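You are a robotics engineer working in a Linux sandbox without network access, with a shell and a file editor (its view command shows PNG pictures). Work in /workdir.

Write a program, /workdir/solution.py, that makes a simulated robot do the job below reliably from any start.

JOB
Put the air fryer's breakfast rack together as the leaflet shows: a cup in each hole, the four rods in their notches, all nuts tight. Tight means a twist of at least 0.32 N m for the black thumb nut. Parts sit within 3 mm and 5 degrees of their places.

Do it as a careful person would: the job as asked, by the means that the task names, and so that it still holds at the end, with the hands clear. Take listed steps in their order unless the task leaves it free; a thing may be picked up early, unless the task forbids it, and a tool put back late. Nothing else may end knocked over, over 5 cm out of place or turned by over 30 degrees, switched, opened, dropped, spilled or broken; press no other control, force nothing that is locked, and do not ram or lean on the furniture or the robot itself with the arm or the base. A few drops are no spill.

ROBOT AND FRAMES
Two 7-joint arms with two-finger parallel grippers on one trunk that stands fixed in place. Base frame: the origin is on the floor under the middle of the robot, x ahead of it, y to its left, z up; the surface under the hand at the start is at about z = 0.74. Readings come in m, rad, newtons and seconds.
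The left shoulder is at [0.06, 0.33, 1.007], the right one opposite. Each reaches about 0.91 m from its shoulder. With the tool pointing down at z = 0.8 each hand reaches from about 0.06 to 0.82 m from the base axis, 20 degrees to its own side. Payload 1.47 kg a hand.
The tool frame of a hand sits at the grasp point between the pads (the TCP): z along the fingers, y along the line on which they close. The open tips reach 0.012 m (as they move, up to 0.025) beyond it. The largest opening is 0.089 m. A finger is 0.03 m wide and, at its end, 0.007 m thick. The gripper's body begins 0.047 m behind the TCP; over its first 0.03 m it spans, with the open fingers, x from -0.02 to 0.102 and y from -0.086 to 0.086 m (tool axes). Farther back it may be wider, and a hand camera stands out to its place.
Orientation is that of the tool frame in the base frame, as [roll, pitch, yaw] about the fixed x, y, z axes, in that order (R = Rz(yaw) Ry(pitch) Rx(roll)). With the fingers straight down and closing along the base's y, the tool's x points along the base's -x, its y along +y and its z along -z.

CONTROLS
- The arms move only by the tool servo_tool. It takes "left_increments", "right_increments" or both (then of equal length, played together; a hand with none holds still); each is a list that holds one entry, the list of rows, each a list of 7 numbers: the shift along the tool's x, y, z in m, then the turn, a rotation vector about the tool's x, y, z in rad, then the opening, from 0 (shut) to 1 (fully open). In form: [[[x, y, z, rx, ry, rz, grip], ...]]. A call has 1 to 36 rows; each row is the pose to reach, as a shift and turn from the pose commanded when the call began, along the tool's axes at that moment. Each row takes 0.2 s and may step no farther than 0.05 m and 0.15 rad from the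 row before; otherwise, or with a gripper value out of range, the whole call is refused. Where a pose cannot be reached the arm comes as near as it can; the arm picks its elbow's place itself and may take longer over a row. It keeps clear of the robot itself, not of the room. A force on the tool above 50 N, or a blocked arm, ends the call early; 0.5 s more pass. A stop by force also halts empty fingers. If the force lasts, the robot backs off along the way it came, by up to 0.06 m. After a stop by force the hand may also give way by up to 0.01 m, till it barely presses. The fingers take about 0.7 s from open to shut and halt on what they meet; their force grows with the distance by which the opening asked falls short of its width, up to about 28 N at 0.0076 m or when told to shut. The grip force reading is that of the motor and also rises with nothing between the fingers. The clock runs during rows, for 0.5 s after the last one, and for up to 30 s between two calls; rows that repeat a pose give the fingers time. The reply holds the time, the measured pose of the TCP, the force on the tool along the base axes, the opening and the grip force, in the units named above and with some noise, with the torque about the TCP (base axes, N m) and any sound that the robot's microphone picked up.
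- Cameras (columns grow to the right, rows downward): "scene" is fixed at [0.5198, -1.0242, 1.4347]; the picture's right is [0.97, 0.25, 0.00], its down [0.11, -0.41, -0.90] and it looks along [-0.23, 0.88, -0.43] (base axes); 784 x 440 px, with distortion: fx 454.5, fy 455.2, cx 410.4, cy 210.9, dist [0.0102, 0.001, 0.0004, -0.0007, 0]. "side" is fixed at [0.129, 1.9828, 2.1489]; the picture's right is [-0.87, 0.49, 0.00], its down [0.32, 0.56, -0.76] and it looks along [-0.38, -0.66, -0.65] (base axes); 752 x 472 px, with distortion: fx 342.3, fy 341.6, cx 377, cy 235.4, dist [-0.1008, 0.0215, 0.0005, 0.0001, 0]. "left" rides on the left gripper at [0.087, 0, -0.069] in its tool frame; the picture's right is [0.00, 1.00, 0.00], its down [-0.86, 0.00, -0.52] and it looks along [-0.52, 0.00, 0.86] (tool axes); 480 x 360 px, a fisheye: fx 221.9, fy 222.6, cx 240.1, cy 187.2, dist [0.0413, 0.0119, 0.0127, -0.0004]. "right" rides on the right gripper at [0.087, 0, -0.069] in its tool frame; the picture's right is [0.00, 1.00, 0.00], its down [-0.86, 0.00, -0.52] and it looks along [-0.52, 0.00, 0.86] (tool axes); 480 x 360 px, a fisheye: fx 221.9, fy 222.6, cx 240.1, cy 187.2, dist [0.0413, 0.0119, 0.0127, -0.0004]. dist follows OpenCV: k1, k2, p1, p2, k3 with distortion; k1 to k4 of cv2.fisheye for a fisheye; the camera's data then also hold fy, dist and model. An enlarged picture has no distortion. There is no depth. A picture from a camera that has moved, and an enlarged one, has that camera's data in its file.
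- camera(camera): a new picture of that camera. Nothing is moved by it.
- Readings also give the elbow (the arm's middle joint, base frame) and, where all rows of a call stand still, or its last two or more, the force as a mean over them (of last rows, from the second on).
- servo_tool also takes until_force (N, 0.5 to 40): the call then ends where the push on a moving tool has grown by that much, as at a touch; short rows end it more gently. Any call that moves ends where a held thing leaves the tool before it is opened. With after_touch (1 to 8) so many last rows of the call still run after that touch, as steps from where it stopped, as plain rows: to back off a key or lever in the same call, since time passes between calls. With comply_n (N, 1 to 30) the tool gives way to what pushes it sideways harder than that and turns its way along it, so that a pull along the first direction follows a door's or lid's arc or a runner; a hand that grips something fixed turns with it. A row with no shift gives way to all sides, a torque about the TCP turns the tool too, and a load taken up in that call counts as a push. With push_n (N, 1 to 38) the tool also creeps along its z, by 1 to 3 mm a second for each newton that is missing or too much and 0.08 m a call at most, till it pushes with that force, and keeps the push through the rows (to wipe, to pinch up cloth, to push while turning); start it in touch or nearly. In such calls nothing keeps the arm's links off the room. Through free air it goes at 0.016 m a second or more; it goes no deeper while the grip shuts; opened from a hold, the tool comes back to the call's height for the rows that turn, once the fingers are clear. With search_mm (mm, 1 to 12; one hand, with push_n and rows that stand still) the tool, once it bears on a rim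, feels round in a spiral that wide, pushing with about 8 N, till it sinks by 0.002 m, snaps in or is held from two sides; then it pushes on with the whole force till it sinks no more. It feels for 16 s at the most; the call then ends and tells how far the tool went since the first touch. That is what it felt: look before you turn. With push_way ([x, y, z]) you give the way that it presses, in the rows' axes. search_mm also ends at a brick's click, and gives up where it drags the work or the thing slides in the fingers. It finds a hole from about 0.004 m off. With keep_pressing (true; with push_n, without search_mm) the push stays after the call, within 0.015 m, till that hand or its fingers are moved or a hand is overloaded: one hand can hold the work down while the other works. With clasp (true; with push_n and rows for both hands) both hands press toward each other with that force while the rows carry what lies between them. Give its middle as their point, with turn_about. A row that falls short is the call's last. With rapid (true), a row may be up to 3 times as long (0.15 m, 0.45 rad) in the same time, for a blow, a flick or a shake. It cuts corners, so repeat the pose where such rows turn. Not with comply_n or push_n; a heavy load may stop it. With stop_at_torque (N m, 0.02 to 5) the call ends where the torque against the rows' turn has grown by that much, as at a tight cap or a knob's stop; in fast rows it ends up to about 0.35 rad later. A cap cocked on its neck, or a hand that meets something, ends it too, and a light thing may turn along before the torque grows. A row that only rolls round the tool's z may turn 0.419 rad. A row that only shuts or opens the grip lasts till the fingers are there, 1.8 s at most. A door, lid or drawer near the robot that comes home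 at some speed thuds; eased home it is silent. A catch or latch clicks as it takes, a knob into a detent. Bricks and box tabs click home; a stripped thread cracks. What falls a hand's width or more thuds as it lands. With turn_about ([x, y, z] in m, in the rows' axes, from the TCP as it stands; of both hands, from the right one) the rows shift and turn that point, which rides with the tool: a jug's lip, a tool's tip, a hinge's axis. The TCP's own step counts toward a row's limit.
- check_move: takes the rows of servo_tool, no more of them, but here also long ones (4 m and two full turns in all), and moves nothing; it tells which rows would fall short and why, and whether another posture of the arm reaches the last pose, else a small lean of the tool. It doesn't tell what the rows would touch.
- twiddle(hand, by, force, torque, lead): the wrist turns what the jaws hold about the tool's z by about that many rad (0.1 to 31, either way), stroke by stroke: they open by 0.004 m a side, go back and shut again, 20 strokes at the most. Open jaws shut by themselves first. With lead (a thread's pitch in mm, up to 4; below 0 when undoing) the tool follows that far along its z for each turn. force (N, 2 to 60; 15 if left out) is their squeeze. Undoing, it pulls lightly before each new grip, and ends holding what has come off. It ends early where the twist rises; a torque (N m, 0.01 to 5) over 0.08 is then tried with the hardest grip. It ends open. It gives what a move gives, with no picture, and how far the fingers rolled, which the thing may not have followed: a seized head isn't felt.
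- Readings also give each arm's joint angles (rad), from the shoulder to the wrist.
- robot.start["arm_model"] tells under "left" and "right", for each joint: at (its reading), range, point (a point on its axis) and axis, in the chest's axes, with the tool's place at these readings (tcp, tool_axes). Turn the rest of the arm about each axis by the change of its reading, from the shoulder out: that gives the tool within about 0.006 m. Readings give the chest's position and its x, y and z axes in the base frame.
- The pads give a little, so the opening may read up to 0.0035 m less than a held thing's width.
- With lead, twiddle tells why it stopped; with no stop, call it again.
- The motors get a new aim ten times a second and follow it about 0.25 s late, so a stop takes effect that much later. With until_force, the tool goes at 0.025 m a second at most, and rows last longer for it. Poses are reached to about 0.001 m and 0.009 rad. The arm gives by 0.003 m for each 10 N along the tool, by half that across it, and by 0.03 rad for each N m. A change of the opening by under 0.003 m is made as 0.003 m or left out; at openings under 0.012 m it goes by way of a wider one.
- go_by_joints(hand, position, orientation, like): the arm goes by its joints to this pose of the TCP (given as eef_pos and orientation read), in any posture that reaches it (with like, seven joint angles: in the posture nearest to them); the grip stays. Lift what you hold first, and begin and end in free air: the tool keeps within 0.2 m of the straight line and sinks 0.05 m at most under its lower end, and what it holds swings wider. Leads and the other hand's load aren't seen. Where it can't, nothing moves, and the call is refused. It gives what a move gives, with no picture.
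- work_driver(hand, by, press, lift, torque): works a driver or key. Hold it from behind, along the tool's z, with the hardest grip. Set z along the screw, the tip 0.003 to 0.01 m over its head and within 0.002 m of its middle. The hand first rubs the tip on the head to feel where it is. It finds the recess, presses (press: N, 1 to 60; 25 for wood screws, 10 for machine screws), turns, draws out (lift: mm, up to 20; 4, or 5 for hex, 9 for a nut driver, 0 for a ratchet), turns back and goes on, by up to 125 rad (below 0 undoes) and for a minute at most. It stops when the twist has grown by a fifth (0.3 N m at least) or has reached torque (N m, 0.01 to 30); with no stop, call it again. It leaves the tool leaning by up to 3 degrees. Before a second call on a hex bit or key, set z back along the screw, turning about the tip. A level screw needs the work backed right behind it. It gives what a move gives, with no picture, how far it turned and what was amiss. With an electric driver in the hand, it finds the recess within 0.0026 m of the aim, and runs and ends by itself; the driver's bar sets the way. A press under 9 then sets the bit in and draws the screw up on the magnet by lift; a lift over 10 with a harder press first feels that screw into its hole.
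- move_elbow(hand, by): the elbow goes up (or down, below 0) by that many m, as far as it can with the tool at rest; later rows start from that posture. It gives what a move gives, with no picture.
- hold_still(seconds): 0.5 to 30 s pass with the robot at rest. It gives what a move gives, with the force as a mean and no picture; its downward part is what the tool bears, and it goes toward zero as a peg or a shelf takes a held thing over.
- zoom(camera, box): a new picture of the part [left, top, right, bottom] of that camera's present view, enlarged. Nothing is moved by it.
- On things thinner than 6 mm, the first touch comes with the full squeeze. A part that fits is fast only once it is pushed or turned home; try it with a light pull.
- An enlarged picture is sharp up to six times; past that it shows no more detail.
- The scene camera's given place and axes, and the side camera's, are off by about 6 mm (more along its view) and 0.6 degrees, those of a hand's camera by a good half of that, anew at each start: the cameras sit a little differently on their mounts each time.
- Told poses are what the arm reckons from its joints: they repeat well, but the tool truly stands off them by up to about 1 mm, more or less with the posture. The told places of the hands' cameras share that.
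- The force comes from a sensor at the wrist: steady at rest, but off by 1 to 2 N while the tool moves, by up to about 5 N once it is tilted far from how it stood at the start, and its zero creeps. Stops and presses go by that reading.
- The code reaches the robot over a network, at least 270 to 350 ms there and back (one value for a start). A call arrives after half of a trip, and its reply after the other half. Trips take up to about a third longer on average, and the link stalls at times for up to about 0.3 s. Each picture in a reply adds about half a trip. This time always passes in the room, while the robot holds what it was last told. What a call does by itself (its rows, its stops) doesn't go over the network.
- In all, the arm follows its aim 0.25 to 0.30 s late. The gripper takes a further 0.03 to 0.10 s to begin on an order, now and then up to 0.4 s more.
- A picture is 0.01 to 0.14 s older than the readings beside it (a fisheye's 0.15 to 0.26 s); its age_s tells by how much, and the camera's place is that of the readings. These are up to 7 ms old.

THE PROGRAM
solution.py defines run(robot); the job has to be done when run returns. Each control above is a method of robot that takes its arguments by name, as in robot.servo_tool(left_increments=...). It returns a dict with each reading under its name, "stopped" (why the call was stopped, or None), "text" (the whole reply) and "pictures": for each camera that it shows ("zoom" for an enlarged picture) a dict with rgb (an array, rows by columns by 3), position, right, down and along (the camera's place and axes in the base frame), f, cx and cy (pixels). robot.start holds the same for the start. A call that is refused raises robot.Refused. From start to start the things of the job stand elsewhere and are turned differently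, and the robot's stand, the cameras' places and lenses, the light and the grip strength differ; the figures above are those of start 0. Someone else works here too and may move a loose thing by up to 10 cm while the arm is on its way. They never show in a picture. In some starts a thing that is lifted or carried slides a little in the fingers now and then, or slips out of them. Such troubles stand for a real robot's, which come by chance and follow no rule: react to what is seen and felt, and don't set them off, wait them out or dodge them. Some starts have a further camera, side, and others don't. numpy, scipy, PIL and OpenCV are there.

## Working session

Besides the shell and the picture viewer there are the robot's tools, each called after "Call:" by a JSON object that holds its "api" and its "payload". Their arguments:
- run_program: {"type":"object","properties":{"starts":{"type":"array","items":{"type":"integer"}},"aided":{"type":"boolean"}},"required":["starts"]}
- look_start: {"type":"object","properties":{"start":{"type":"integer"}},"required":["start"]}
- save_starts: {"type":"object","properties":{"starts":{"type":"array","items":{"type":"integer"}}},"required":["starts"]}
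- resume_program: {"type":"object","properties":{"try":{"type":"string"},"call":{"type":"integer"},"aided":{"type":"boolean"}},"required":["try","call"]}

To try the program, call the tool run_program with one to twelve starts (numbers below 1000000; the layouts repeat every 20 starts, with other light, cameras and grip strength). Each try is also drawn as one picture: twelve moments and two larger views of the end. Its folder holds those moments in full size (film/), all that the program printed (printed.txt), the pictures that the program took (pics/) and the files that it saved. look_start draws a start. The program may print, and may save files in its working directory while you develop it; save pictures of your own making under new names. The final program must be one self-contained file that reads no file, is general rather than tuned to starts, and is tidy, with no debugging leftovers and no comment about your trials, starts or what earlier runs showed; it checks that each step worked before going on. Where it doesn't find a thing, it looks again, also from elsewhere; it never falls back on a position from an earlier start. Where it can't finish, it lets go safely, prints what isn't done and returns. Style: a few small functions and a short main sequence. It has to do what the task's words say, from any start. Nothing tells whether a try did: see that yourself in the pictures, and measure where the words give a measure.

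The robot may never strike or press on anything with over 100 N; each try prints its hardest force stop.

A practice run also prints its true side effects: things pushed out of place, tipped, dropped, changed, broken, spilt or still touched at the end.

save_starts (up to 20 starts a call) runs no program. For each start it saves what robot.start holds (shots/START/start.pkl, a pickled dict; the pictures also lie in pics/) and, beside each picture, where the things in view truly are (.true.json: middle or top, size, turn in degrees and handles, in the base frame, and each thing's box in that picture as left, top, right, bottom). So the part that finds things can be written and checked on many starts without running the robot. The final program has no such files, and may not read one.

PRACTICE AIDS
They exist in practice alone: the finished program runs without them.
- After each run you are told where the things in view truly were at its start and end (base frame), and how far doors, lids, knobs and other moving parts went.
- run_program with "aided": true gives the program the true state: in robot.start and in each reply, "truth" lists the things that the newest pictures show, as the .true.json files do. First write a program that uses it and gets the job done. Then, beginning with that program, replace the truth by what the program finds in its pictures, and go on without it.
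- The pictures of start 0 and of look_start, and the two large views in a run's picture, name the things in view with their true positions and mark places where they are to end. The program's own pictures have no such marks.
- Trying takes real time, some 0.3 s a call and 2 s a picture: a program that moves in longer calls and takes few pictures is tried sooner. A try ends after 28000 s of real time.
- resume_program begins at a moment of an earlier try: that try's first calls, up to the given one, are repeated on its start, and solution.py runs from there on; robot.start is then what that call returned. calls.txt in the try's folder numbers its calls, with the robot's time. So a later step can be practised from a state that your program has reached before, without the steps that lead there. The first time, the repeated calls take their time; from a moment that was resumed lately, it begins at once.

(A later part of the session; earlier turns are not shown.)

```bash
cd /workdir && for s in 55 32 21 26 46; do echo "== $s"; awk '/INJECTED/{f=1} f' runs/043_start$s/log.txt | grep -v -e '^.*jaws' | cut -c1-230 | head -45; done; cat dev/hooks.py
```

```text
== 55
[533 805s f148] INJECTED thumb nut [0.01 0.01 0.32 0.68 0.44] 0.0624
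[533 805s f148] TROUBLE dropped thumb nut
[533 805s f148] === step t533 real 534
[538 812s f156] thumb nut candidates [([0.605, -0.446], 0, '', 0.65), ([0.614, -0.321], 0, '', 0.56), ([0.534, -0.321], 0, '', 0.52), ([0.481, -0.333], 0, '', 0.25), ([0.451, -0.31], 0, '', 0.0), ([0.631, -0.308], 0, '', 0.0), ([0
[541 817s f157] thumb nut seen at [ 605.51 -443.88  756.46] -1.5 1.0
[546 826s f157] gripped 0.0261 22.8 [-0.1  0.3 -0.4] [ 0.03 -0.31  0.64  0.41  2.    0.64]
[551 832s f158] grip [  -0.41   -0.23   -0.81   -2.94    9.   -159.49] 0.92 0.0261
[553 832s f159] rack [ 0.35 -0.47  0.06  0.   -0.    0.24] 0.84
[555 838s f159] over [-0.27  0.04 -0.02 -0.62  4.19 -0.09] [ 0.   0.4 -0.3]
[556 839s f159] down 5 0.2825 [-0.5  0.2  0. ] [-0.07 -0.05  0.01]
[563 847s f160] thumb nut seated [  0.22  -0.39   0.41  -0.1    0.18 180.17] 0.98
[563 847s f160] === step 16 real 560
[566 853s f168] thumb nut candidates [([0.534, -0.319], 0, '', 0.64), ([0.614, -0.319], 0, '', 0.55), ([0.488, -0.326], 0, '', 0.26), ([0.346, -0.2], 0, '', 0.15), ([0.622, -0.148], 0, '', 0.15), ([0.264, -0.28], 0, '', 0.14), ([0
[569 858s f169] thumb nut seen at [ 533.91 -317.61  760.35] 10.0 1.0
[574 868s f169] gripped 0.0261 23.2 [-0.3  0.2 -0.2] [-0.05 -0.2   0.15 -0.41 -4.    0.32]
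[578 874s f169] INJECTED thumb nut [-0.01  0.    0.03  0.13 -0.03] 0.0649
[578 874s f169] TROUBLE dropped thumb nut
[578 874s f169] === step t578 real 574
[583 881s f177] thumb nut candidates [([0.613, -0.316], 0, '', 0.7), ([0.484, -0.3], 0, '', 0.61), ([0.477, -0.326], 0, '', 0.61), ([0.752, -0.183], 0, '', 0.13), ([0.742, -0.138], 0, '', 0.09), ([0.433, -0.462], 0, '', 0.0), ([0.
[586 884s f178] thumb nut seen at [ 484.1  -301.57  755.44] 82.3 0.82
[594 893s f228] thumb nut examined [ 484.13 -302.08  744.66] [178.7  -1.2 -77.1] 0.75
[602 920s f228] gripped 0.0255 27.1 [-0.9  0.6  2.2] [-0.16  0.11  1.06  5.31  1.    0.77]
[607 929s f228] stood 176.3 [-0.8  0.6 -0.5]
[608 931s f228] TEXT servo_tool ['heard: thud']
[613 941s f236] thumb nut candidates [([0.459, -0.225], 0, '', 0.77), ([0.614, -0.315], 0, '', 0.49), ([0.473, -0.334], 0, '', 0.36), ([0.23, -0.439], 0, '', 0.23), ([0.186, -0.414], 0, '', 0.15), ([0.258, -0.121], 0, '', 0.13), (
[616 946s f237] thumb nut seen at [ 458.9  -226.2   758.23] 12.0 0.48
[624 954s f287] thumb nut examined [ 457.08 -222.03  760.52] [-10.2  46.4 104.7] 0.85
[632 980s f287] gripped 0.0241 27.5 [-0.7  0.5 -0.4] [-0.56  0.21 -0.16 -0.28  3.   -0.35]
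[637 991s f287] stood 33.2 [-1.4 -0.4  1.2]
[643 1004s f295] thumb nut candidates [([0.415, -0.253], 0, '', 0.61), ([0.615, -0.316], 0, '', 0.49), ([0.473, -0.333], 0, '', 0.36), ([0.231, -0.437], 0, '', 0.23), ([0.259, -0.121], 0, '', 0.15), ([0.342, -0.397], 0, '', 0.0), 
[646 1008s f296] thumb nut seen at [ 415.33 -254.08  760.75] 9.4 1.0
[651 1017s f296] gripped 0.0241 27.7 [-0.6  0.7 -0.3] [ 0.21 -0.09  0.15 -0.6   3.    2.41]
[656 1024s f297] grip [ -0.57  -0.44  -0.89   0.54   9.08 -53.61] 0.89 0.0241
[658 1024s f298] rack [-0.44  0.31 -0.04 -0.   -0.   -0.52] 0.89
[662 1032s f298] over [-0.27 -0.63  0.01 -0.84  0.06 -2.29] [-0.5  0.4 -0.6]
[663 1034s f298] down 5 0.1069 [-0.8  0.1  0.2] [-0.07 -0.09  0.02]
[670 1042s f299] thumb nut seated [  0.04  -0.43   0.37  -0.17   0.21 -53.02] 1.0
[670 1042s f299] === step 17 real 692
[673 1046s f307] thumb nut candidates [([0.616, -0.319], 0, '', 0.54), ([0.475, -0.336], 0, '', 0.48), ([0.349, -0.201], 0, '', 0.15), ([0.265, -0.282], 0, '', 0.14), ([0.457, -0.199], 0, '', 0.13), ([0.331, -0.149], 0, '', 0.12),
[676 1051s f308] thumb nut seen at [ 616.06 -318.01  760.41] 10.0 1.0
[681 1060s f308] gripped 0.0261 23.2 [-0.7  0.7 -0.4] [-0.29 -0.13 -0.11  3.6   1.99 -4.03]
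[685 1067s f308] INJECTED thumb nut [-0.01 -0.01  0.27  0.5   0.79] 0.0489
[685 1067s f308] TROUBLE dropped thumb nut
[685 1067s f308] === step t685 real 707
[690 1074s f316] thumb nut candidates [([0.476, -0.336], 0, '', 0.62), ([0.747, -0.142], 0, '', 0.28), ([0.61, -0.322], 0, '', 0.27), ([0.805, -0.109], 0, '', 0.15), ([0.527, -0.2], 0, '', 0.0), ([0.711, -0.198], 0, '', 0.0), ([0.
== 32
[534 785s f148] INJECTED thumb nut [ 0.02 -0.    0.05 -0.35  0.42] 0.0669
[534 785s f148] TROUBLE dropped thumb nut
[534 785s f148] === step t534 real 523
[539 793s f156] thumb nut candidates [([0.481, -0.319], 0, '', 0.69), ([0.544, -0.426], 0, '', 0.68), ([0.561, -0.319], 0, '', 0.58), ([0.532, -0.517], 0, '', 0.48), ([0.405, -0.311], 0, '', 0.37), ([0.404, -0.326], 0, '', 0.2), (
[542 798s f157] thumb nut seen at [ 544.1  -422.97  756.69] -6.8 1.0
[547 807s f157] gripped 0.024 27.7 [ 0.1 -0.4  0.1] [0.28 0.2  0.11 1.59 1.   3.89]
[552 815s f158] grip [  -1.51    1.62   -1.4    -4.29   21.23 -120.9 ] 0.89 0.024
[554 815s f159] rack [-0.14  0.28  0.    0.   -0.   -0.44] 0.91
[556 820s f159] over [ 0.21 -0.11 -0.43  3.66  3.45  3.42] [ 0.  -0.1 -0.2]
[557 821s f159] down 5 4.2756 [0.1 0.  0.1] [-0.02  0.03  0.01]
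[558 823s f159] down 10 4.2756 [ 0.1 -0.3  0.5] [-0.01  0.06  0.01]
[559 840s f159] TEXT servo_tool ['the right tool went since the first touch: [-0.008, 0.0055, -0.0049]']
[559 840s f159] felt -0.7244 [-2.64  9.55 -5.02 -0.15  1.94 -9.01] [-0.2 -4.3  6.7] [-0.14 -0.01  0.04]
[566 849s f161] thumb nut seated [  -0.68    8.05    1.13    1.18   -0.43 -136.57] 1.0
[566 849s f161] === step 16 real 580
[569 853s f169] thumb nut candidates [([0.482, -0.317], 0, '', 0.75), ([0.561, -0.317], 0, '', 0.72), ([0.53, -0.515], 0, '', 0.38), ([0.292, -0.198], 0, '', 0.16), ([0.401, -0.198], 0, '', 0.15), ([0.21, -0.449], 0, '', 0.13), ([
[572 858s f170] thumb nut seen at [ 480.83 -316.01  760.43] 10.0 1.0
[577 868s f170] gripped 0.0261 23.3 [ 0.2 -0.1 -0.3] [-0.03  0.27  0.57  3.59  0.    2.21]
[581 874s f170] INJECTED thumb nut [-0.   -0.   -0.01  0.17  0.22] 0.0548
[581 874s f170] TROUBLE dropped thumb nut
[581 874s f170] === step t581 real 593
[586 880s f178] thumb nut candidates [([0.437, -0.322], 0, '', 0.79), ([0.56, -0.316], 0, '', 0.77), ([0.53, -0.509], 0, '', 0.54), ([0.351, -0.529], 0, '', 0.26), ([0.388, -0.473], 0, '', 0.0), ([0.572, -0.473], 0, '', 0.0), ([0.
[589 885s f179] thumb nut seen at [ 437.46 -324.37  755.64] -10.0 0.71
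[597 893s f229] thumb nut examined [ 436.82 -324.41  743.71] [179.9   0.5 -58.8] 0.9
[605 921s f229] gripped 0.0255 27.1 [-0.6 -0.3  2.8] [-0.38 -0.47  2.7  -1.96 -3.    1.01]
[608 924s f229] REFUSED it found no way there; nothing moved
[612 932s f229] TROUBLE row 1 steps farther than a row can; nothing moved
[612 932s f229] === step t612 real 639
[615 935s f229] REFUSED it found no way there; nothing moved
[619 939s f229] TROUBLE row 1 steps farther than a row can; nothing moved
[619 939s f229] === step t619 real 644
[622 942s f229] REFUSED it found no way there; nothing moved
[626 946s f229] TROUBLE row 1 steps farther than a row can; nothing moved
[626 946s f229] === step t626 real 649
[629 949s f229] REFUSED it found no way there; nothing moved
[633 952s f229] TROUBLE row 1 steps farther than a row can; nothing moved
[633 952s f229] === step t633 real 654
[636 956s f229] REFUSED it found no way there; nothing moved
[640 959s f229] TROUBLE row 1 steps farther than a row can; nothing moved
[640 959s f229] === step t640 real 659
== 21
[517 788s f143] INJECTED thumb nut [ 0.02  0.   -0.32 -0.25 -0.95] 0.0577
[517 788s f143] TROUBLE dropped thumb nut
[517 788s f143] === step t517 real 516
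[522 796s f151] thumb nut candidates [([0.565, -0.236], 0, '', 0.76), ([0.662, -0.265], 0, '', 0.73), ([0.561, -0.351], 0, '', 0.6), ([0.655, -0.4], 0, '', 0.56), ([0.518, -0.371], 0, '', 0.0), ([0.687, -0.373], 0, '', 0.0), ([0.5
[525 801s f152] thumb nut seen at [ 564.95 -238.03  756.58] 16.4 0.48
[533 810s f202] thumb nut examined [ 562.73 -233.55  759.78] [-19.6  43.3 101.1] 0.89
[541 836s f202] gripped 0.0239 27.3 [-0.2  0.5  0.5] [ 0.07 -0.24  0.24 -1.3  -1.   -0.81]
[546 847s f202] stood 33.3 [-1.   0.6  2.4]
[552 856s f210] thumb nut candidates [([0.463, -0.2], 0, '', 0.69), ([0.662, -0.265], 0, '', 0.58), ([0.557, -0.349], 0, '', 0.52), ([0.651, -0.399], 0, '', 0.52), ([0.307, -0.108], 0, '', 0.19), ([0.308, -0.04], 0, '', 0.13), ([0
[555 861s f211] thumb nut seen at [ 463.62 -201.66  760.41] 10.1 1.0
[560 870s f211] gripped 0.0239 27.2 [-0.3  0.5  0.4] [ 0.19  0.2  -0.11 -1.59 -2.    2.14]
[565 878s f212] grip [  -0.84   -0.55   -0.64   -0.25    8.09 -132.47] 0.91 0.0239
[567 878s f213] rack [-0.22  0.68  0.14  0.   -0.   -1.64] 0.88
[569 884s f213] over [ 0.24  0.07 -0.15  1.89  1.09  1.6 ] [-0.4  0.4  0.2]
[570 885s f213] down 5 -0.4487 [-1.  -0.4  3.6] [-0.1   0.03  0.  ]
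[577 893s f214] thumb nut seated [   0.02    0.01    0.63    0.08    0.28 -133.62] 0.98
[577 893s f214] === step 16 real 587
[580 898s f222] thumb nut candidates [([0.663, -0.266], 0, '', 0.68), ([0.56, -0.352], 0, '', 0.63), ([0.654, -0.403], 0, '', 0.57), ([0.623, -0.533], 0, '', 0.27), ([0.562, -0.527], 0, '', 0.26), ([0.313, -0.462], 0, '', 0.18), (
[583 903s f223] thumb nut seen at [ 663.51 -266.6   760.56] 10.0 1.0
[588 912s f223] gripped 0.0256 23.0 [-0.4  0.5  0.2] [-0.1  -0.13 -0.06  3.6  -2.    2.37]
[592 919s f223] INJECTED thumb nut [-0.02 -0.01 -0.23  0.16 -1.  ] 0.0453
[592 919s f223] TROUBLE dropped thumb nut
[592 919s f223] === step t592 real 601
[597 927s f231] thumb nut candidates [([0.562, -0.351], 0, '', 0.63), ([0.653, -0.319], 0, '', 0.59), ([0.657, -0.401], 0, '', 0.58), ([0.567, -0.391], 0, '', 0.0), ([0.742, -0.39], 0, '', 0.0), ([0.557, -0.422], 0, '', 0.0), ([0.
[600 932s f232] thumb nut seen at [ 654.24 -319.59  759.  ] -3.9 0.44
[608 940s f282] thumb nut examined [ 653.55 -322.75  748.5 ] [170.1  19.5  60.1] 0.9
[614 964s f282] met [-0.28  0.42  4.64 -1.82 -3.    0.63] [-0.7  0.2  0.8] [-0.12 -0.03 -0.03]
[614 964s f282] TROUBLE the fingers met something on the way to the thumb nut
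[614 964s f282] === step t614 real 632
[619 974s f290] thumb nut candidates [([0.653, -0.319], 0, '', 0.7), ([0.56, -0.352], 0, '', 0.66), ([0.654, -0.402], 0, '', 0.57), ([0.562, -0.526], 0, '', 0.28), ([0.365, -0.526], 0, '', 0.22), ([0.312, -0.463], 0, '', 0.21), ([
[622 979s f291] thumb nut seen at [ 655.41 -318.81  760.92] -0.4 0.52
[630 987s f341] thumb nut examined [ 653.41 -322.22  747.71] [-167.5   17.8  122.2] 0.89
[636 1010s f341] met [-0.81  0.65  5.5  -5.36 -1.   -0.64] [-1.   0.8  0.9] [-0.13 -0.08 -0.06]
[636 1010s f341] TROUBLE the fingers met something on the way to the thumb nut
[636 1010s f341] === step t636 real 665
[641 1020s f349] thumb nut candidates [([0.652, -0.318], 0, '', 0.68), ([0.559, -0.352], 0, '', 0.65), ([0.654, -0.403], 0, '', 0.58), ([0.562, -0.526], 0, '', 0.24), ([0.364, -0.526], 0, '', 0.21), ([0.313, -0.462], 0, '', 0.19),
[644 1025s f350] thumb nut seen at [ 656.1  -319.31  761.73] -2.7 0.56
[652 1034s f400] thumb nut examined [ 654.37 -322.15  748.62] [160.5 -10.  -25.7] 0.87
[658 1056s f400] met [-0.16  0.09  4.36  1.16  1.    1.17] [-0.5  0.3  0.9] [-0.13 -0.07 -0.05]
[658 1056s f400] TROUBLE the fingers met something on the way to the thumb nut
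[658 1056s f400] === step t658 real 699
[663 1066s f408] thumb nut candidates [([0.56, -0.353], 0, '', 0.67), ([0.653, -0.319], 0, '', 0.6), ([0.654, -0.403], 0, '', 0.57), ([0.562, -0.526], 0, '', 0.24), ([0.312, -0.462], 0, '', 0.2), ([0.363, -0.526], 0, '', 0.18), ([
[666 1073s f409] thumb nut seen at [ 560.84 -356.09  756.84] -101.1 1.0
[671 1082s f409] gripped 0.026 22.3 [-0.6  0.6  0.3] [ 0.07  0.14  0.06 -1.59  2.    1.37]
[676 1089s f410] grip [  -0.65   -0.65   -0.87    5.22    4.67 -118.18] 0.97 0.026
== 26
[597 972s f162] INJECTED thumb nut [-0.01 -0.01 -0.11  0.71  0.19] 0.0614
[597 972s f162] TROUBLE dropped thumb nut
[597 972s f162] === step t597 real 674
[602 979s f170] thumb nut candidates [([0.61, -0.165], 0, '', 0.76), ([0.513, -0.173], 0, '', 0.71), ([0.56, -0.218], 0, '', 0.62), ([0.587, -0.306], 0, '', 0.55), ([0.451, -0.312], 0, '', 0.0), ([0.635, -0.313], 0, '', 0.0), ([0.
[605 983s f171] thumb nut seen at [ 516.01 -171.5   756.08] 17.0 0.6
[613 993s f221] thumb nut examined [ 516.63 -170.98  759.4 ] [28.2 39.6 77. ] 0.83
[621 1017s f221] gripped 0.024 22.1 [-0.1  0.2  0.2] [ 0.09  0.36 -0.11 -0.16  2.   -1.18]
[626 1028s f221] stood 33.6 [-0.2 -0.2  1.4]
[632 1038s f229] thumb nut candidates [([0.41, -0.099], 0, '', 0.66), ([0.61, -0.164], 0, '', 0.57), ([0.559, -0.215], 0, '', 0.51), ([0.583, -0.302], 0, '', 0.48), ([0.234, -0.29], 0, '', 0.22), ([0.256, 0.009], 0, '', 0.14), ([0
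[635 1042s f230] thumb nut seen at [ 410.38 -100.1   760.32] 36.0 1.0
[640 1052s f230] gripped 0.024 22.2 [ 0.1 -0.2  0.5] [-0.04 -0.25  0.08 -1.59  2.   -3.45]
[645 1058s f231] grip [-0.34  0.18 -0.14  3.91  5.36 47.06] 0.96 0.024
[647 1058s f232] rack [ 0.01 -0.44  0.09  0.   -0.   -1.84] 0.82
[651 1066s f232] over [ 0.05  0.14  0.36 -1.8  -3.55  0.5 ] [ 0.2 -0.2  0.5]
[652 1067s f232] down 5 0.058 [0.8 0.6 1.2] [-0.07  0.09 -0.01]
[659 1076s f233] thumb nut seated [-0.13  0.34 -0.06 -0.05 -0.08 43.46] 0.98
[659 1076s f233] === step 16 real 751
[662 1080s f241] thumb nut candidates [([0.561, -0.218], 0, '', 0.62), ([0.611, -0.165], 0, '', 0.62), ([0.586, -0.307], 0, '', 0.56), ([0.575, -0.432], 0, '', 0.27), ([0.32, -0.432], 0, '', 0.26), ([0.514, -0.426], 0, '', 0.19), 
[665 1085s f242] thumb nut seen at [ 561.35 -218.96  760.22] -7.8 0.99
[670 1095s f242] gripped 0.0259 23.4 [-0.1  0.   3.6] [ 0.36  0.19  1.28 -3.59 -0.01  4.69]
[674 1102s f242] INJECTED thumb nut [-0.01 -0.01 -0.32  0.24  0.75] 0.0426
[674 1102s f242] TROUBLE dropped thumb nut
[674 1102s f242] === step t674 real 766
[679 1109s f250] thumb nut candidates [([0.612, -0.166], 0, '', 0.82), ([0.605, -0.223], 0, '', 0.72), ([0.587, -0.308], 0, '', 0.6), ([0.375, -0.432], 0, '', 0.21), ([0.56, -0.432], 0, '', 0.1), ([0.729, -0.429], 0, '', 0.08), ([
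[682 1114s f251] thumb nut seen at [ 604.52 -223.04  758.05] -6.3 0.91
[687 1123s f251] gripped 0.0257 27.3 [ 0.2 -0.6  0.5] [ 0.22  0.43 -0.25 -0.41  4.   -0.91]
[692 1130s f253] grip [  0.59   0.73   3.45 -70.5    9.11 -97.47] 0.84 0.0257
[694 1130s f254] rack [ 0.38  0.71 -0.35 -0.    0.    0.55] 0.86
[698 1138s f254] over [ 0.21  0.13  0.33 -0.31  0.73  3.04] [ 0.4 -0.2  0.2]
[699 1140s f254] down 5 -0.0557 [ 0.6 -0.1  0.6] [ 0.03  0.04 -0.02]
[706 1148s f255] thumb nut seated [  0.45  -0.05   0.36  -0.13   0.07 -91.61] 0.91
[706 1148s f255] === step 17 real 800
[709 1153s f263] thumb nut candidates [([0.611, -0.165], 0, '', 0.62), ([0.586, -0.306], 0, '', 0.55), ([0.573, -0.429], 0, '', 0.27), ([0.321, -0.426], 0, '', 0.25), ([0.513, -0.425], 0, '', 0.17), ([0.262, -0.089], 0, '', 0.12),
[712 1158s f264] thumb nut seen at [ 612.32 -166.54  760.48] 10.3 1.0
[717 1167s f264] gripped 0.0259 27.3 [ 0.2 -0.3  0.4] [-0.01  0.05 -0.08  0.59 -0.   -1.7 ]
[721 1174s f264] INJECTED thumb nut [-0.    0.    0.04  0.15  1.2 ] 0.0452
[721 1174s f264] TROUBLE dropped thumb nut
[721 1174s f264] === step t721 real 816
[726 1181s f272] thumb nut candidates [([0.589, -0.307], 0, '', 0.57), ([0.616, -0.133], 0, '', 0.43), ([0.675, -0.428], 0, '', 0.32), ([0.413, -0.432], 0, '', 0.19), ([0.605, -0.428], 0, '', 0.17), ([0.522, -0.325], 0, '', 0.0), 
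[729 1187s f273] thumb nut seen at [ 615.38 -134.19  753.78] -1.5 0.49
[737 1196s f323] thumb nut examined [ 619.35 -130.04  756.14] [ 4.  88.8 56.6] 0.9
[743 1222s f323] met [-0.25 -0.6   4.63 -2.92 -1.   -1.85] [ 0.2 -0.3  0.8] [ 0.03  0.01 -0.03]
[743 1222s f323] TROUBLE the fingers met something on the way to the thumb nut
[743 1222s f323] === step t743 real 857
[748 1230s f331] thumb nut candidates [([0.586, -0.307], 0, '', 0.55), ([0.617, -0.132], 0, '', 0.34), ([0.513, -0.425], 0, '', 0.17), ([0.262, -0.089], 0, '', 0.16), ([0.548, -0.333], 0, '', 0.15), ([0.263, -0.362], 0, '', 0.12),
== 46
[530 832s f142] INJECTED thumb nut [-0.01 -0.01  0.32  0.46 -0.94] 0.0439
[530 832s f142] TROUBLE dropped thumb nut
[530 832s f142] === step t530 real 531
[535 840s f150] thumb nut candidates [([0.612, -0.166], 0, '', 0.76), ([0.562, -0.218], 0, '', 0.7), ([0.586, -0.306], 0, '', 0.56), ([0.497, -0.204], 0, '', 0.31), ([0.737, 0.032], 0, '', 0.16), ([0.43, -0.311], 0, '', 0.0), ([0.
[538 845s f151] thumb nut seen at [ 562.75 -218.34  760.49] -8.0 0.98
[543 854s f151] gripped 0.0257 22.1 [0.9 0.2 2.3] [-0.04  0.55  0.71  0.59  0.    4.5 ]
[548 862s f152] grip [  -0.34    0.69   -1.14   -2.13   14.38 -154.52] 0.94 0.0257
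[550 862s f153] rack [0.24 0.34 0.01 0.   0.   0.74] 0.88
[552 867s f153] over [ 0.31  0.03  0.16  0.56  3.48 -1.19] [-0.3  0.2  0.9]
[553 869s f153] down 5 -0.2392 [-0.3  0.   1.5] [-0.03  0.03 -0.03]
[560 877s f154] thumb nut seated [   0.72    0.03    0.47   -0.3     0.43 -151.45] 0.98
[560 877s f154] === step 16 real 563
[563 882s f162] thumb nut candidates [([0.612, -0.164], 0, '', 0.76), ([0.585, -0.307], 0, '', 0.59), ([0.5, -0.202], 0, '', 0.38), ([0.571, -0.426], 0, '', 0.37), ([0.511, -0.428], 0, '', 0.18), ([0.263, -0.085], 0, '', 0.14), ([
[566 887s f163] thumb nut seen at [ 612.71 -164.74  760.79] 10.2 1.0
[571 896s f163] gripped 0.0259 22.1 [-0.4  0.2  1.1] [ 0.24 -0.02 -0.29 -1.6   3.    3.32]
[575 903s f163] INJECTED thumb nut [-0.01 -0.01 -0.16  0.68 -1.12] 0.0551
[575 903s f163] TROUBLE dropped thumb nut
[575 903s f163] === step t575 real 577
[580 910s f171] thumb nut candidates [([0.588, -0.306], 0, '', 0.63), ([0.496, -0.202], 0, '', 0.48), ([0.54, -0.189], 0, '', 0.35), ([0.732, -0.007], 0, '', 0.13), ([0.505, -0.325], 0, '', 0.0), ([0.695, -0.325], 0, '', 0.0), ([0
[583 914s f172] thumb nut seen at [ 541.03 -189.53  755.57] 16.1 0.44
[591 923s f222] thumb nut examined [ 537.8  -186.14  756.02] [  7.   89.1 137.5] 0.93
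[599 950s f222] gripped 0.024 18.5 [ 0.1 -0.1  0.8] [-0.11 -0.1  -0.14  0.88 -1.    1.95]
[604 962s f222] stood 31.5 [-0.2  0.5  1.4]
[610 971s f230] thumb nut candidates [([0.411, -0.097], 0, '', 0.67), ([0.583, -0.304], 0, '', 0.61), ([0.298, -0.312], 0, '', 0.35), ([0.233, -0.283], 0, '', 0.25), ([0.492, -0.201], 0, '', 0.25), ([0.257, -0.024], 0, '', 0.13), 
[613 976s f231] thumb nut seen at [412.35 -98.03 760.47] 40.7 1.0
[618 985s f231] gripped 0.024 16.7 [-0.3 -0.3  0.8] [-0.06  0.27  0.23 -0.6   4.    4.09]
[623 992s f232] grip [ -0.73   0.61  -0.76   7.66  20.36 128.51] 0.92 0.024
[625 992s f233] rack [-0.09 -0.53 -0.4  -0.    0.   -2.36] 0.88
[629 1000s f233] over [-0.01  0.52 -0.27  0.73 -2.2  -0.37] [-0.4 -0.1  0.6]
[630 1002s f233] down 5 3.9243 [-0.6 -0.9  1.5] [-0.02  0.    0.  ]
[631 1003s f233] down 10 -0.5757 [-2.1 -2.5  5.6] [-0.1   0.03 -0.01]
[638 1011s f234] thumb nut seated [  0.62   0.29   0.74  -0.09   0.58 129.7 ] 0.96
[638 1011s f234] === step 17 real 658
[641 1016s f242] thumb nut candidates [([0.586, -0.308], 0, '', 0.59), ([0.572, -0.427], 0, '', 0.38), ([0.493, -0.204], 0, '', 0.32), ([0.263, -0.086], 0, '', 0.16), ([0.262, -0.355], 0, '', 0.13), ([0.259, -0.032], 0, '', 0.12),
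[644 1021s f243] thumb nut seen at [ 588.42 -311.6   756.71] 13.9 1.0
[649 1030s f243] gripped 0.024 16.7 [-0.5 -0.1  0.9] [ 0.18 -0.    0.09 -5.59 -0.    0.55]
[653 1037s f243] INJECTED thumb nut [ 0.01 -0.01  0.01 -0.42 -0.35] 0.0689
[653 1037s f243] TROUBLE dropped thumb nut
[653 1037s f243] === step t653 real 673
[658 1045s f251] thumb nut candidates [([0.603, -0.264], 0, '', 0.57), ([0.493, -0.203], 0, '', 0.52), ([0.7, -0.437], 0, '', 0.27), ([0.643, -0.452], 0, '', 0.19), ([0.642, -0.434], 0, '', 0.19), ([0.359, -0.432], 0, '', 0.17), (
[661 1049s f252] thumb nut seen at [ 604.79 -260.47  758.53] 78.7 0.56
[669 1058s f302] thumb nut examined [ 603.01 -268.8   752.49] [  -5.8   89.5 -106.8] 0.93
[677 1086s f302] gripped 0.024 17.1 [-0.8  0.1  1.2] [-0.31 -0.1   0.13 -1.8   4.    3.28]
[682 1100s f302] stood 31.4 [-0.5  0.3  1.4]
[688 1109s f310] thumb nut candidates [([0.412, -0.097], 0, '', 0.66), ([0.299, -0.311], 0, '', 0.38), ([0.5, -0.2], 0, '', 0.32), ([0.232, -0.283], 0, '', 0.25), ([0.257, 0.012], 0, '', 0.12), ([0.257, -0.024], 0, '', 0.11), ([0.
import pickle,time,os
np.set_printoptions(precision=2,suppress=True,linewidth=200)
DBG={'calls':0,'clock':0,'n':0,'t0':time.time(),'step':''}
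LOG=open('log.txt','w')
def note(*a): print('[%d %.0fs f%d]'%(DBG['calls'],DBG['clock'],DBG['n']),*[str(round(x,4) if isinstance(x,float) else x).replace('np.float64','') for x in a],flush=True,file=LOG)
def checkpoint(k,rack):
    note('=== step',k,'real %.0f'%(time.time()-DBG['t0'])); DBG['step']=k
    pickle.dump(dict(calls=DBG['calls'],arms=[{a:b for a,b in arm.__dict__.items() if a!='robot'} for arm in rack.arms],pose=rack.pose,parts=[(p[0].name,p[1]) for p in rack.parts]),open(f'ck{k}.pkl','wb'))
def snap(rack,trouble):
    print('step',DBG['step'],'call',DBG['calls'],end=' ')
    k=DBG['step']; checkpoint('t%d'%DBG['calls'],rack); DBG['step']=k
class Proxy:
    def __init__(s,r): s._r=r; s.start=r.start; s.Refused=r.Refused
    def __getattr__(s,n):
        f=getattr(s._r,n)
        def g(**k):
            DBG['calls']+=1
            if DBG['calls']>2200 or time.time()-DBG['t0']>3600: raise RuntimeError('dev guard')
            r=f(**k); DBG['clock']=r.get('clock',DBG['clock']); DBG['last']=r
            if r.get('stopped') and 'as much as was asked' not in r['stopped']: note('STOP',n,r['stopped'][:300])
            ex=[l for l in r['text'].split('\n') if n not in('zoom','camera') and not l.startswith(('left','right','chest','clock','head pan','stopped in row'))]
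            if ex: note('TEXT',n,ex)
            return r
        return g
def restore(robot,run,k):
    import glob
    d=pickle.load(open(glob.glob(f'/workdir/runs/{run}/ck{k}.pkl')[0],'rb')); DBG['calls']=d['calls']
    arms=[]
    for a in d['arms']:
        arm=Arm.__new__(Arm); arm.lost=None; arm.misses=[]; arm.__dict__.update(a); arm.robot=robot; arms.append(arm)
    rack=Rack(tuple(arms)); K={k.name:k for k in (PLATE,CUP,FRAME,ROD,KEEPER,NUT)}
    rack.pose=d['pose']; rack.parts=[(K[a],b) for a,b in d['parts']]
    return rack
_fit=fit
def fit(views,shape,guess,slack,tries=4):
    p,q=_fit(views,shape,guess,slack,tries); DBG['n']+=1
    os.makedirs('fits',exist_ok=True)
    if 'model' not in views[0].picture:
        ims=[]
        for v in views:
            im=np.ascontiguousarray((255*(v.picture['rgb']/255.)**.6).astype('uint8'))
            pts,at,n,sh=v.edges(shape,p)
            if len(at):
                off,s=v.match(at,n,sh,3); near=.8+.00015*v.scale(p,pts)
                for a,o,w in zip(at,off,s): cv2.circle(im,(int(a[0]*8),int(a[1]*8)),7,(0,255,0) if w>0 and abs(o)<near else (255,60,255),-1,cv2.LINE_AA,3)
            cv2.putText(im,'f%d %s %.2f'%(DBG['n'],getattr(shape,'__name__','')[:-6],q),(3,14),0,.5,(255,255,0),1); ims.append(im)
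        for k,im in enumerate(ims): cv2.imwrite('fits/%03d_%d.jpg'%(DBG['n'],k),im[...,::-1])
    for v in views:
        if not hasattr(v,'key'):
            DBG['v']=DBG.get('v',0)+1; v.key=DBG['v']
            pickle.dump({**v.picture,'rgb':cv2.imencode('.webp',v.picture['rgb'],[cv2.IMWRITE_WEBP_QUALITY,97])[1]},open('fits/v%d.pkl'%v.key,'wb'))
    pickle.dump(dict(views=[(v.key,v.camera,v.screens) for v in views],shape=getattr(shape,'__name__',''),guess=guess,slack=slack,pose=p,share=q,step=DBG['step']),open('fits/%03d.pkl'%DBG['n'],'wb'))
    return p,q
_run=run
def run(robot):
    try: _run(Proxy(robot))
    except Trouble as e: note('TROUBLE',e); print('TROUBLE',DBG['step'],e)
    print('real %.0f'%(time.time()-DBG['t0']))
```

```bash
cd /workdir && awk '/INJECTED/{f=1} f' runs/043_start55/log.txt | grep -v -e '^.*jaws' | cut -c1-260 | tail -n +45 | head -50; ls runs/043_start55 | head -30; for s in 26 46; do echo "== $s"; awk '/INJECTED/{f=1} f' runs/043_start$s/log.txt | grep -v -e '^.*jaws' -e candidates -e '=== step'| cut -c1-200 | tail -n 22; done
```

```text
[690 1074s f316] thumb nut candidates [([0.476, -0.336], 0, '', 0.62), ([0.747, -0.142], 0, '', 0.28), ([0.61, -0.322], 0, '', 0.27), ([0.805, -0.109], 0, '', 0.15), ([0.527, -0.2], 0, '', 0.0), ([0.711, -0.198], 0, '', 0.0), ([0.716, -0.176], 0, '', 0.0)]
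[693 1078s f317] thumb nut seen at [ 479.14 -336.34  758.72] -4.8 0.61
[701 1087s f367] thumb nut examined [ 479.27 -336.49  759.22] [-30.4  37.  -57.4] 0.86
[709 1109s f367] gripped 0.0252 27.5 [-0.4  0.5 -0.3] [ 0.08 -0.12  0.87 -2.93 -1.   -1.82]
[714 1120s f367] STOP servo_tool stopped in row 12 (right hand): the force on the tool passed its limit at 50 N (the readings are from after the stop); the commanded pose is now the measured one
[714 1120s f367] TEXT servo_tool ['stops so far: 1, the hardest at 50 N']
[714 1120s f367] TROUBLE stopped in row 12 (right hand): the force on the tool passed its limit at 50 N (the readings are from after the stop); the commanded pose is now the measured one
[714 1120s f367] === step t714 real 747
[715 1122s f367] TEXT servo_tool ['stops so far: 1, the hardest at 50 N']
[716 1125s f367] TEXT servo_tool ['stops so far: 1, the hardest at 50 N']
[717 1126s f367] TEXT go_by_joints ['stops so far: 1, the hardest at 50 N']
[718 1128s f367] TEXT servo_tool ['stops so far: 1, the hardest at 50 N']
[719 1132s f367] STOP servo_tool stopped in row 14 (right hand): the force on the tool passed its limit at 50 N (the readings are from after the stop); the commanded pose is now the measured one
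[719 1132s f367] TEXT servo_tool ['stops so far: 2, the hardest at 50 N']
[719 1132s f367] TROUBLE stopped in row 14 (right hand): the force on the tool passed its limit at 50 N (the readings are from after the stop); the commanded pose is now the measured one
[719 1132s f367] === step t719 real 757
[720 1134s f367] TEXT servo_tool ['stops so far: 2, the hardest at 50 N']
[721 1137s f367] TEXT servo_tool ['stops so far: 2, the hardest at 50 N']
[722 1138s f367] TEXT go_by_joints ['stops so far: 2, the hardest at 50 N']
[723 1140s f367] TEXT servo_tool ['stops so far: 2, the hardest at 50 N']
[724 1144s f367] TEXT servo_tool ['stops so far: 2, the hardest at 50 N']
[724 1144s f367] stood 33.0 [-1.4  0.6  0.4]
[725 1146s f367] TEXT servo_tool ['stops so far: 2, the hardest at 50 N']
[726 1147s f367] TEXT servo_tool ['stops so far: 2, the hardest at 50 N']
[727 1149s f367] TEXT servo_tool ['stops so far: 2, the hardest at 50 N']
[728 1153s f367] TEXT go_by_joints ['stops so far: 2, the hardest at 50 N']
[729 1154s f367] TEXT servo_tool ['stops so far: 2, the hardest at 50 N']
[730 1154s f375] thumb nut candidates [([0.415, -0.255], 0, '', 0.6), ([0.597, -0.322], 0, '', 0.23), ([0.258, -0.121], 0, '', 0.13), ([0.258, -0.082], 0, '', 0.12), ([0.343, -0.393], 0, '', 0.0), ([0.471, -0.393], 0, '', 0.0), ([0.307, -0.449], 0, '', 0.0)]
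[731 1157s f375] TEXT go_by_joints ['stops so far: 2, the hardest at 50 N']
[732 1159s f375] TEXT servo_tool ['stops so far: 2, the hardest at 50 N']
[733 1159s f376] thumb nut seen at [ 415.93 -256.15  760.6 ] 6.9 1.0
[734 1161s f376] TEXT servo_tool ['stops so far: 2, the hardest at 50 N']
[735 1162s f376] TEXT servo_tool ['stops so far: 2, the hardest at 50 N']
[736 1164s f376] TEXT servo_tool ['stops so far: 2, the hardest at 50 N']
[737 1166s f376] TEXT servo_tool ['stops so far: 2, the hardest at 50 N']
[738 1168s f376] TEXT servo_tool ['stops so far: 2, the hardest at 50 N']
[738 1168s f376] gripped 0.0252 27.7 [-0.8  0.7 -0.8] [ 0.14  0.07 -0.2   3.59  2.01  5.17]
[739 1169s f376] TEXT servo_tool ['stops so far: 2, the hardest at 50 N']
[740 1171s f376] TEXT servo_tool ['stops so far: 2, the hardest at 50 N']
[741 1173s f376] TEXT go_by_joints ['stops so far: 2, the hardest at 50 N']
[742 1174s f376] TEXT servo_tool ['stops so far: 2, the hardest at 50 N']
[743 1174s f377] grip [ -0.55  -0.64   0.14  -2.15  12.73 -95.98] 0.89 0.0252
[745 1174s f378] rack [-0.25 -0.42  0.11 -0.    0.    1.39] 0.93
[746 1178s f378] TEXT servo_tool ['stops so far: 2, the hardest at 50 N']
[747 1179s f378] TEXT servo_tool ['stops so far: 2, the hardest at 50 N']
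[747 1179s f378] over [-0.06  0.25 -0.26  0.09 -3.18  2.1 ] [-0.7  0.8 -0.5]
[748 1181s f378] TEXT servo_tool ['stops so far: 2, the hardest at 50 N']
[748 1181s f378] down 5 0.3357 [-0.8  0.6  0.1] [-0.14 -0.13  0.01]
[749 1182s f378] TEXT servo_tool ['stops so far: 2, the hardest at 50 N']
[750 1183s f378] TEXT servo_tool ['stops so far: 2, the hardest at 50 N']
calls.txt
ck0.pkl
ck1.pkl
ck10.pkl
ck11.pkl
ck12.pkl
ck13.pkl
ck14.pkl
ck15.pkl
ck16.pkl
ck17.pkl
ck18.pkl
ck2.pkl
ck3.pkl
ck4.pkl
ck5.pkl
ck6.pkl
ck7.pkl
ck8.pkl
ck9.pkl
ckt129.pkl
ckt533.pkl
ckt578.pkl
ckt685.pkl
ckt714.pkl
ckt719.pkl
ckt781.pkl
ckt803.pkl
ckt825.pkl
ckt847.pkl
== 26
[802 1337s f444] met [-0.08 -0.67  4.   -0.52  1.    3.05] [0.  0.2 0.7] [ 0.   -0.01 -0.01]
[802 1337s f444] TROUBLE the fingers met something on the way to the thumb nut
[810 1351s f453] thumb nut seen at [ 615.29 -134.25  758.12] 0.2 0.47
[818 1359s f503] thumb nut examined [ 618.95 -130.03  754.58] [ 3.9 88.8 56.5] 0.79
[824 1385s f503] met [ 0.2  -0.79  6.03 -5.11 -1.   -1.32] [ 0.2 -0.5  1.2] [-0.01 -0.06 -0.01]
[824 1385s f503] TROUBLE the fingers met something on the way to the thumb nut
[832 1398s f512] thumb nut seen at [ 613.22 -133.7   754.53] 2.9 0.44
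[840 1407s f562] thumb nut examined [ 619.12 -130.11  756.15] [ 4.3 88.9 56.8] 0.89
[846 1431s f562] met [-0.2  -0.79  4.83  0.22 -3.    3.79] [-0.1  0.3  1.5] [ 0.03 -0.05  0.  ]
[846 1431s f562] TROUBLE the fingers met something on the way to the thumb nut
[854 1445s f571] thumb nut seen at [ 613.71 -132.85  756.28] -4.2 0.48
[862 1453s f621] thumb nut examined [ 619.17 -130.15  756.26] [ 4.4 88.5 56.3] 0.85
[868 1475s f621] met [ 0.01 -0.92  4.4  -4.26 -1.    1.83] [-0.2 -0.2  0.8] [ 0.05 -0.05 -0.02]
[868 1475s f621] TROUBLE the fingers met something on the way to the thumb nut
[876 1489s f630] thumb nut seen at [ 613.73 -133.3   755.76] -4.6 0.46
[884 1498s f680] thumb nut examined [ 618.97 -130.08  755.33] [ 4.6 89.  57.1] 0.83
[890 1521s f680] met [ 0.29 -0.93  5.13 -4.74 -3.    0.41] [0.  0.  0.7] [ 0.01 -0.01 -0.02]
[890 1521s f680] TROUBLE the fingers met something on the way to the thumb nut
[898 1535s f689] thumb nut seen at [ 616.19 -134.01  758.05] 0.0 0.48
[906 1543s f739] thumb nut examined [ 619.44 -130.13  756.29] [ 3.8 88.3 55.8] 0.85
[912 1566s f739] met [ 0.03 -0.32  4.4  -5.33 -5.   -0.73] [0.1 0.2 1.1] [ 0.01 -0.02 -0.01]
[912 1566s f739] TROUBLE the fingers met something on the way to the thumb nut
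== 46
[745 1216s f424] met [-1.22  0.23  5.5  -2.43  1.    2.28] [0.8 0.3 3.5] [0.   0.09 0.01]
[745 1216s f424] TROUBLE the fingers met something on the way to the thumb nut
[753 1230s f433] thumb nut seen at [ 498.38 -203.64  758.83] 96.9 0.47
[761 1239s f483] thumb nut examined [ 492.08 -204.6   755.47] [  26.6   89.2 -138.3] 0.92
[767 1265s f483] met [-0.21  0.51  7.01  0.25  2.    0.93] [-0.2 -0.6  3. ] [-0.01  0.16 -0.01]
[767 1265s f483] TROUBLE the fingers met something on the way to the thumb nut
[775 1278s f492] thumb nut seen at [ 500.29 -201.97  759.09] 79.6 0.47
[783 1287s f542] thumb nut examined [ 494.37 -203.84  755.53] [  10.1   89.  -154.4] 0.93
[789 1314s f542] met [-0.35 -0.61  6.49  0.82 -3.    2.12] [-0.9 -0.1  3.9] [ 0.01  0.18 -0.04]
[789 1314s f542] TROUBLE the fingers met something on the way to the thumb nut
[797 1327s f551] thumb nut seen at [ 502.54 -201.99  757.97] 89.3 0.44
[805 1336s f601] thumb nut examined [ 495.72 -202.54  756.4 ] [ -11.7   89.2 -176.1] 0.94
[811 1362s f601] met [ 0.57  0.1   6.2  -0.39 -3.   -0.54] [0.  0.1 2.2] [ 0.06  0.16 -0.02]
[811 1362s f601] TROUBLE the fingers met something on the way to the thumb nut
[819 1376s f610] thumb nut seen at [ 502.83 -201.46  759.09] 96.7 0.47
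[827 1385s f660] thumb nut examined [ 495.82 -203.02  755.51] [ -11.7   89.2 -176.1] 0.96
[833 1410s f660] met [-0.16  0.18  6.46  4.66  1.01  2.55] [0.6 0.4 3.2] [ 0.02  0.16 -0.01]
[833 1410s f660] TROUBLE the fingers met something on the way to the thumb nut
[841 1424s f669] thumb nut seen at [ 502.18 -199.23  759.46] 80.8 0.47
[849 1432s f719] thumb nut examined [ 496.77 -202.49  755.77] [  10.3   89.1 -154. ] 0.93
[855 1457s f719] met [ 0.11 -0.34  6.07 -2.09 -3.    1.35] [ 0.4 -0.7  1.5] [0.09 0.16 0.01]
[855 1457s f719] TROUBLE the fingers met something on the way to the thumb nut
```

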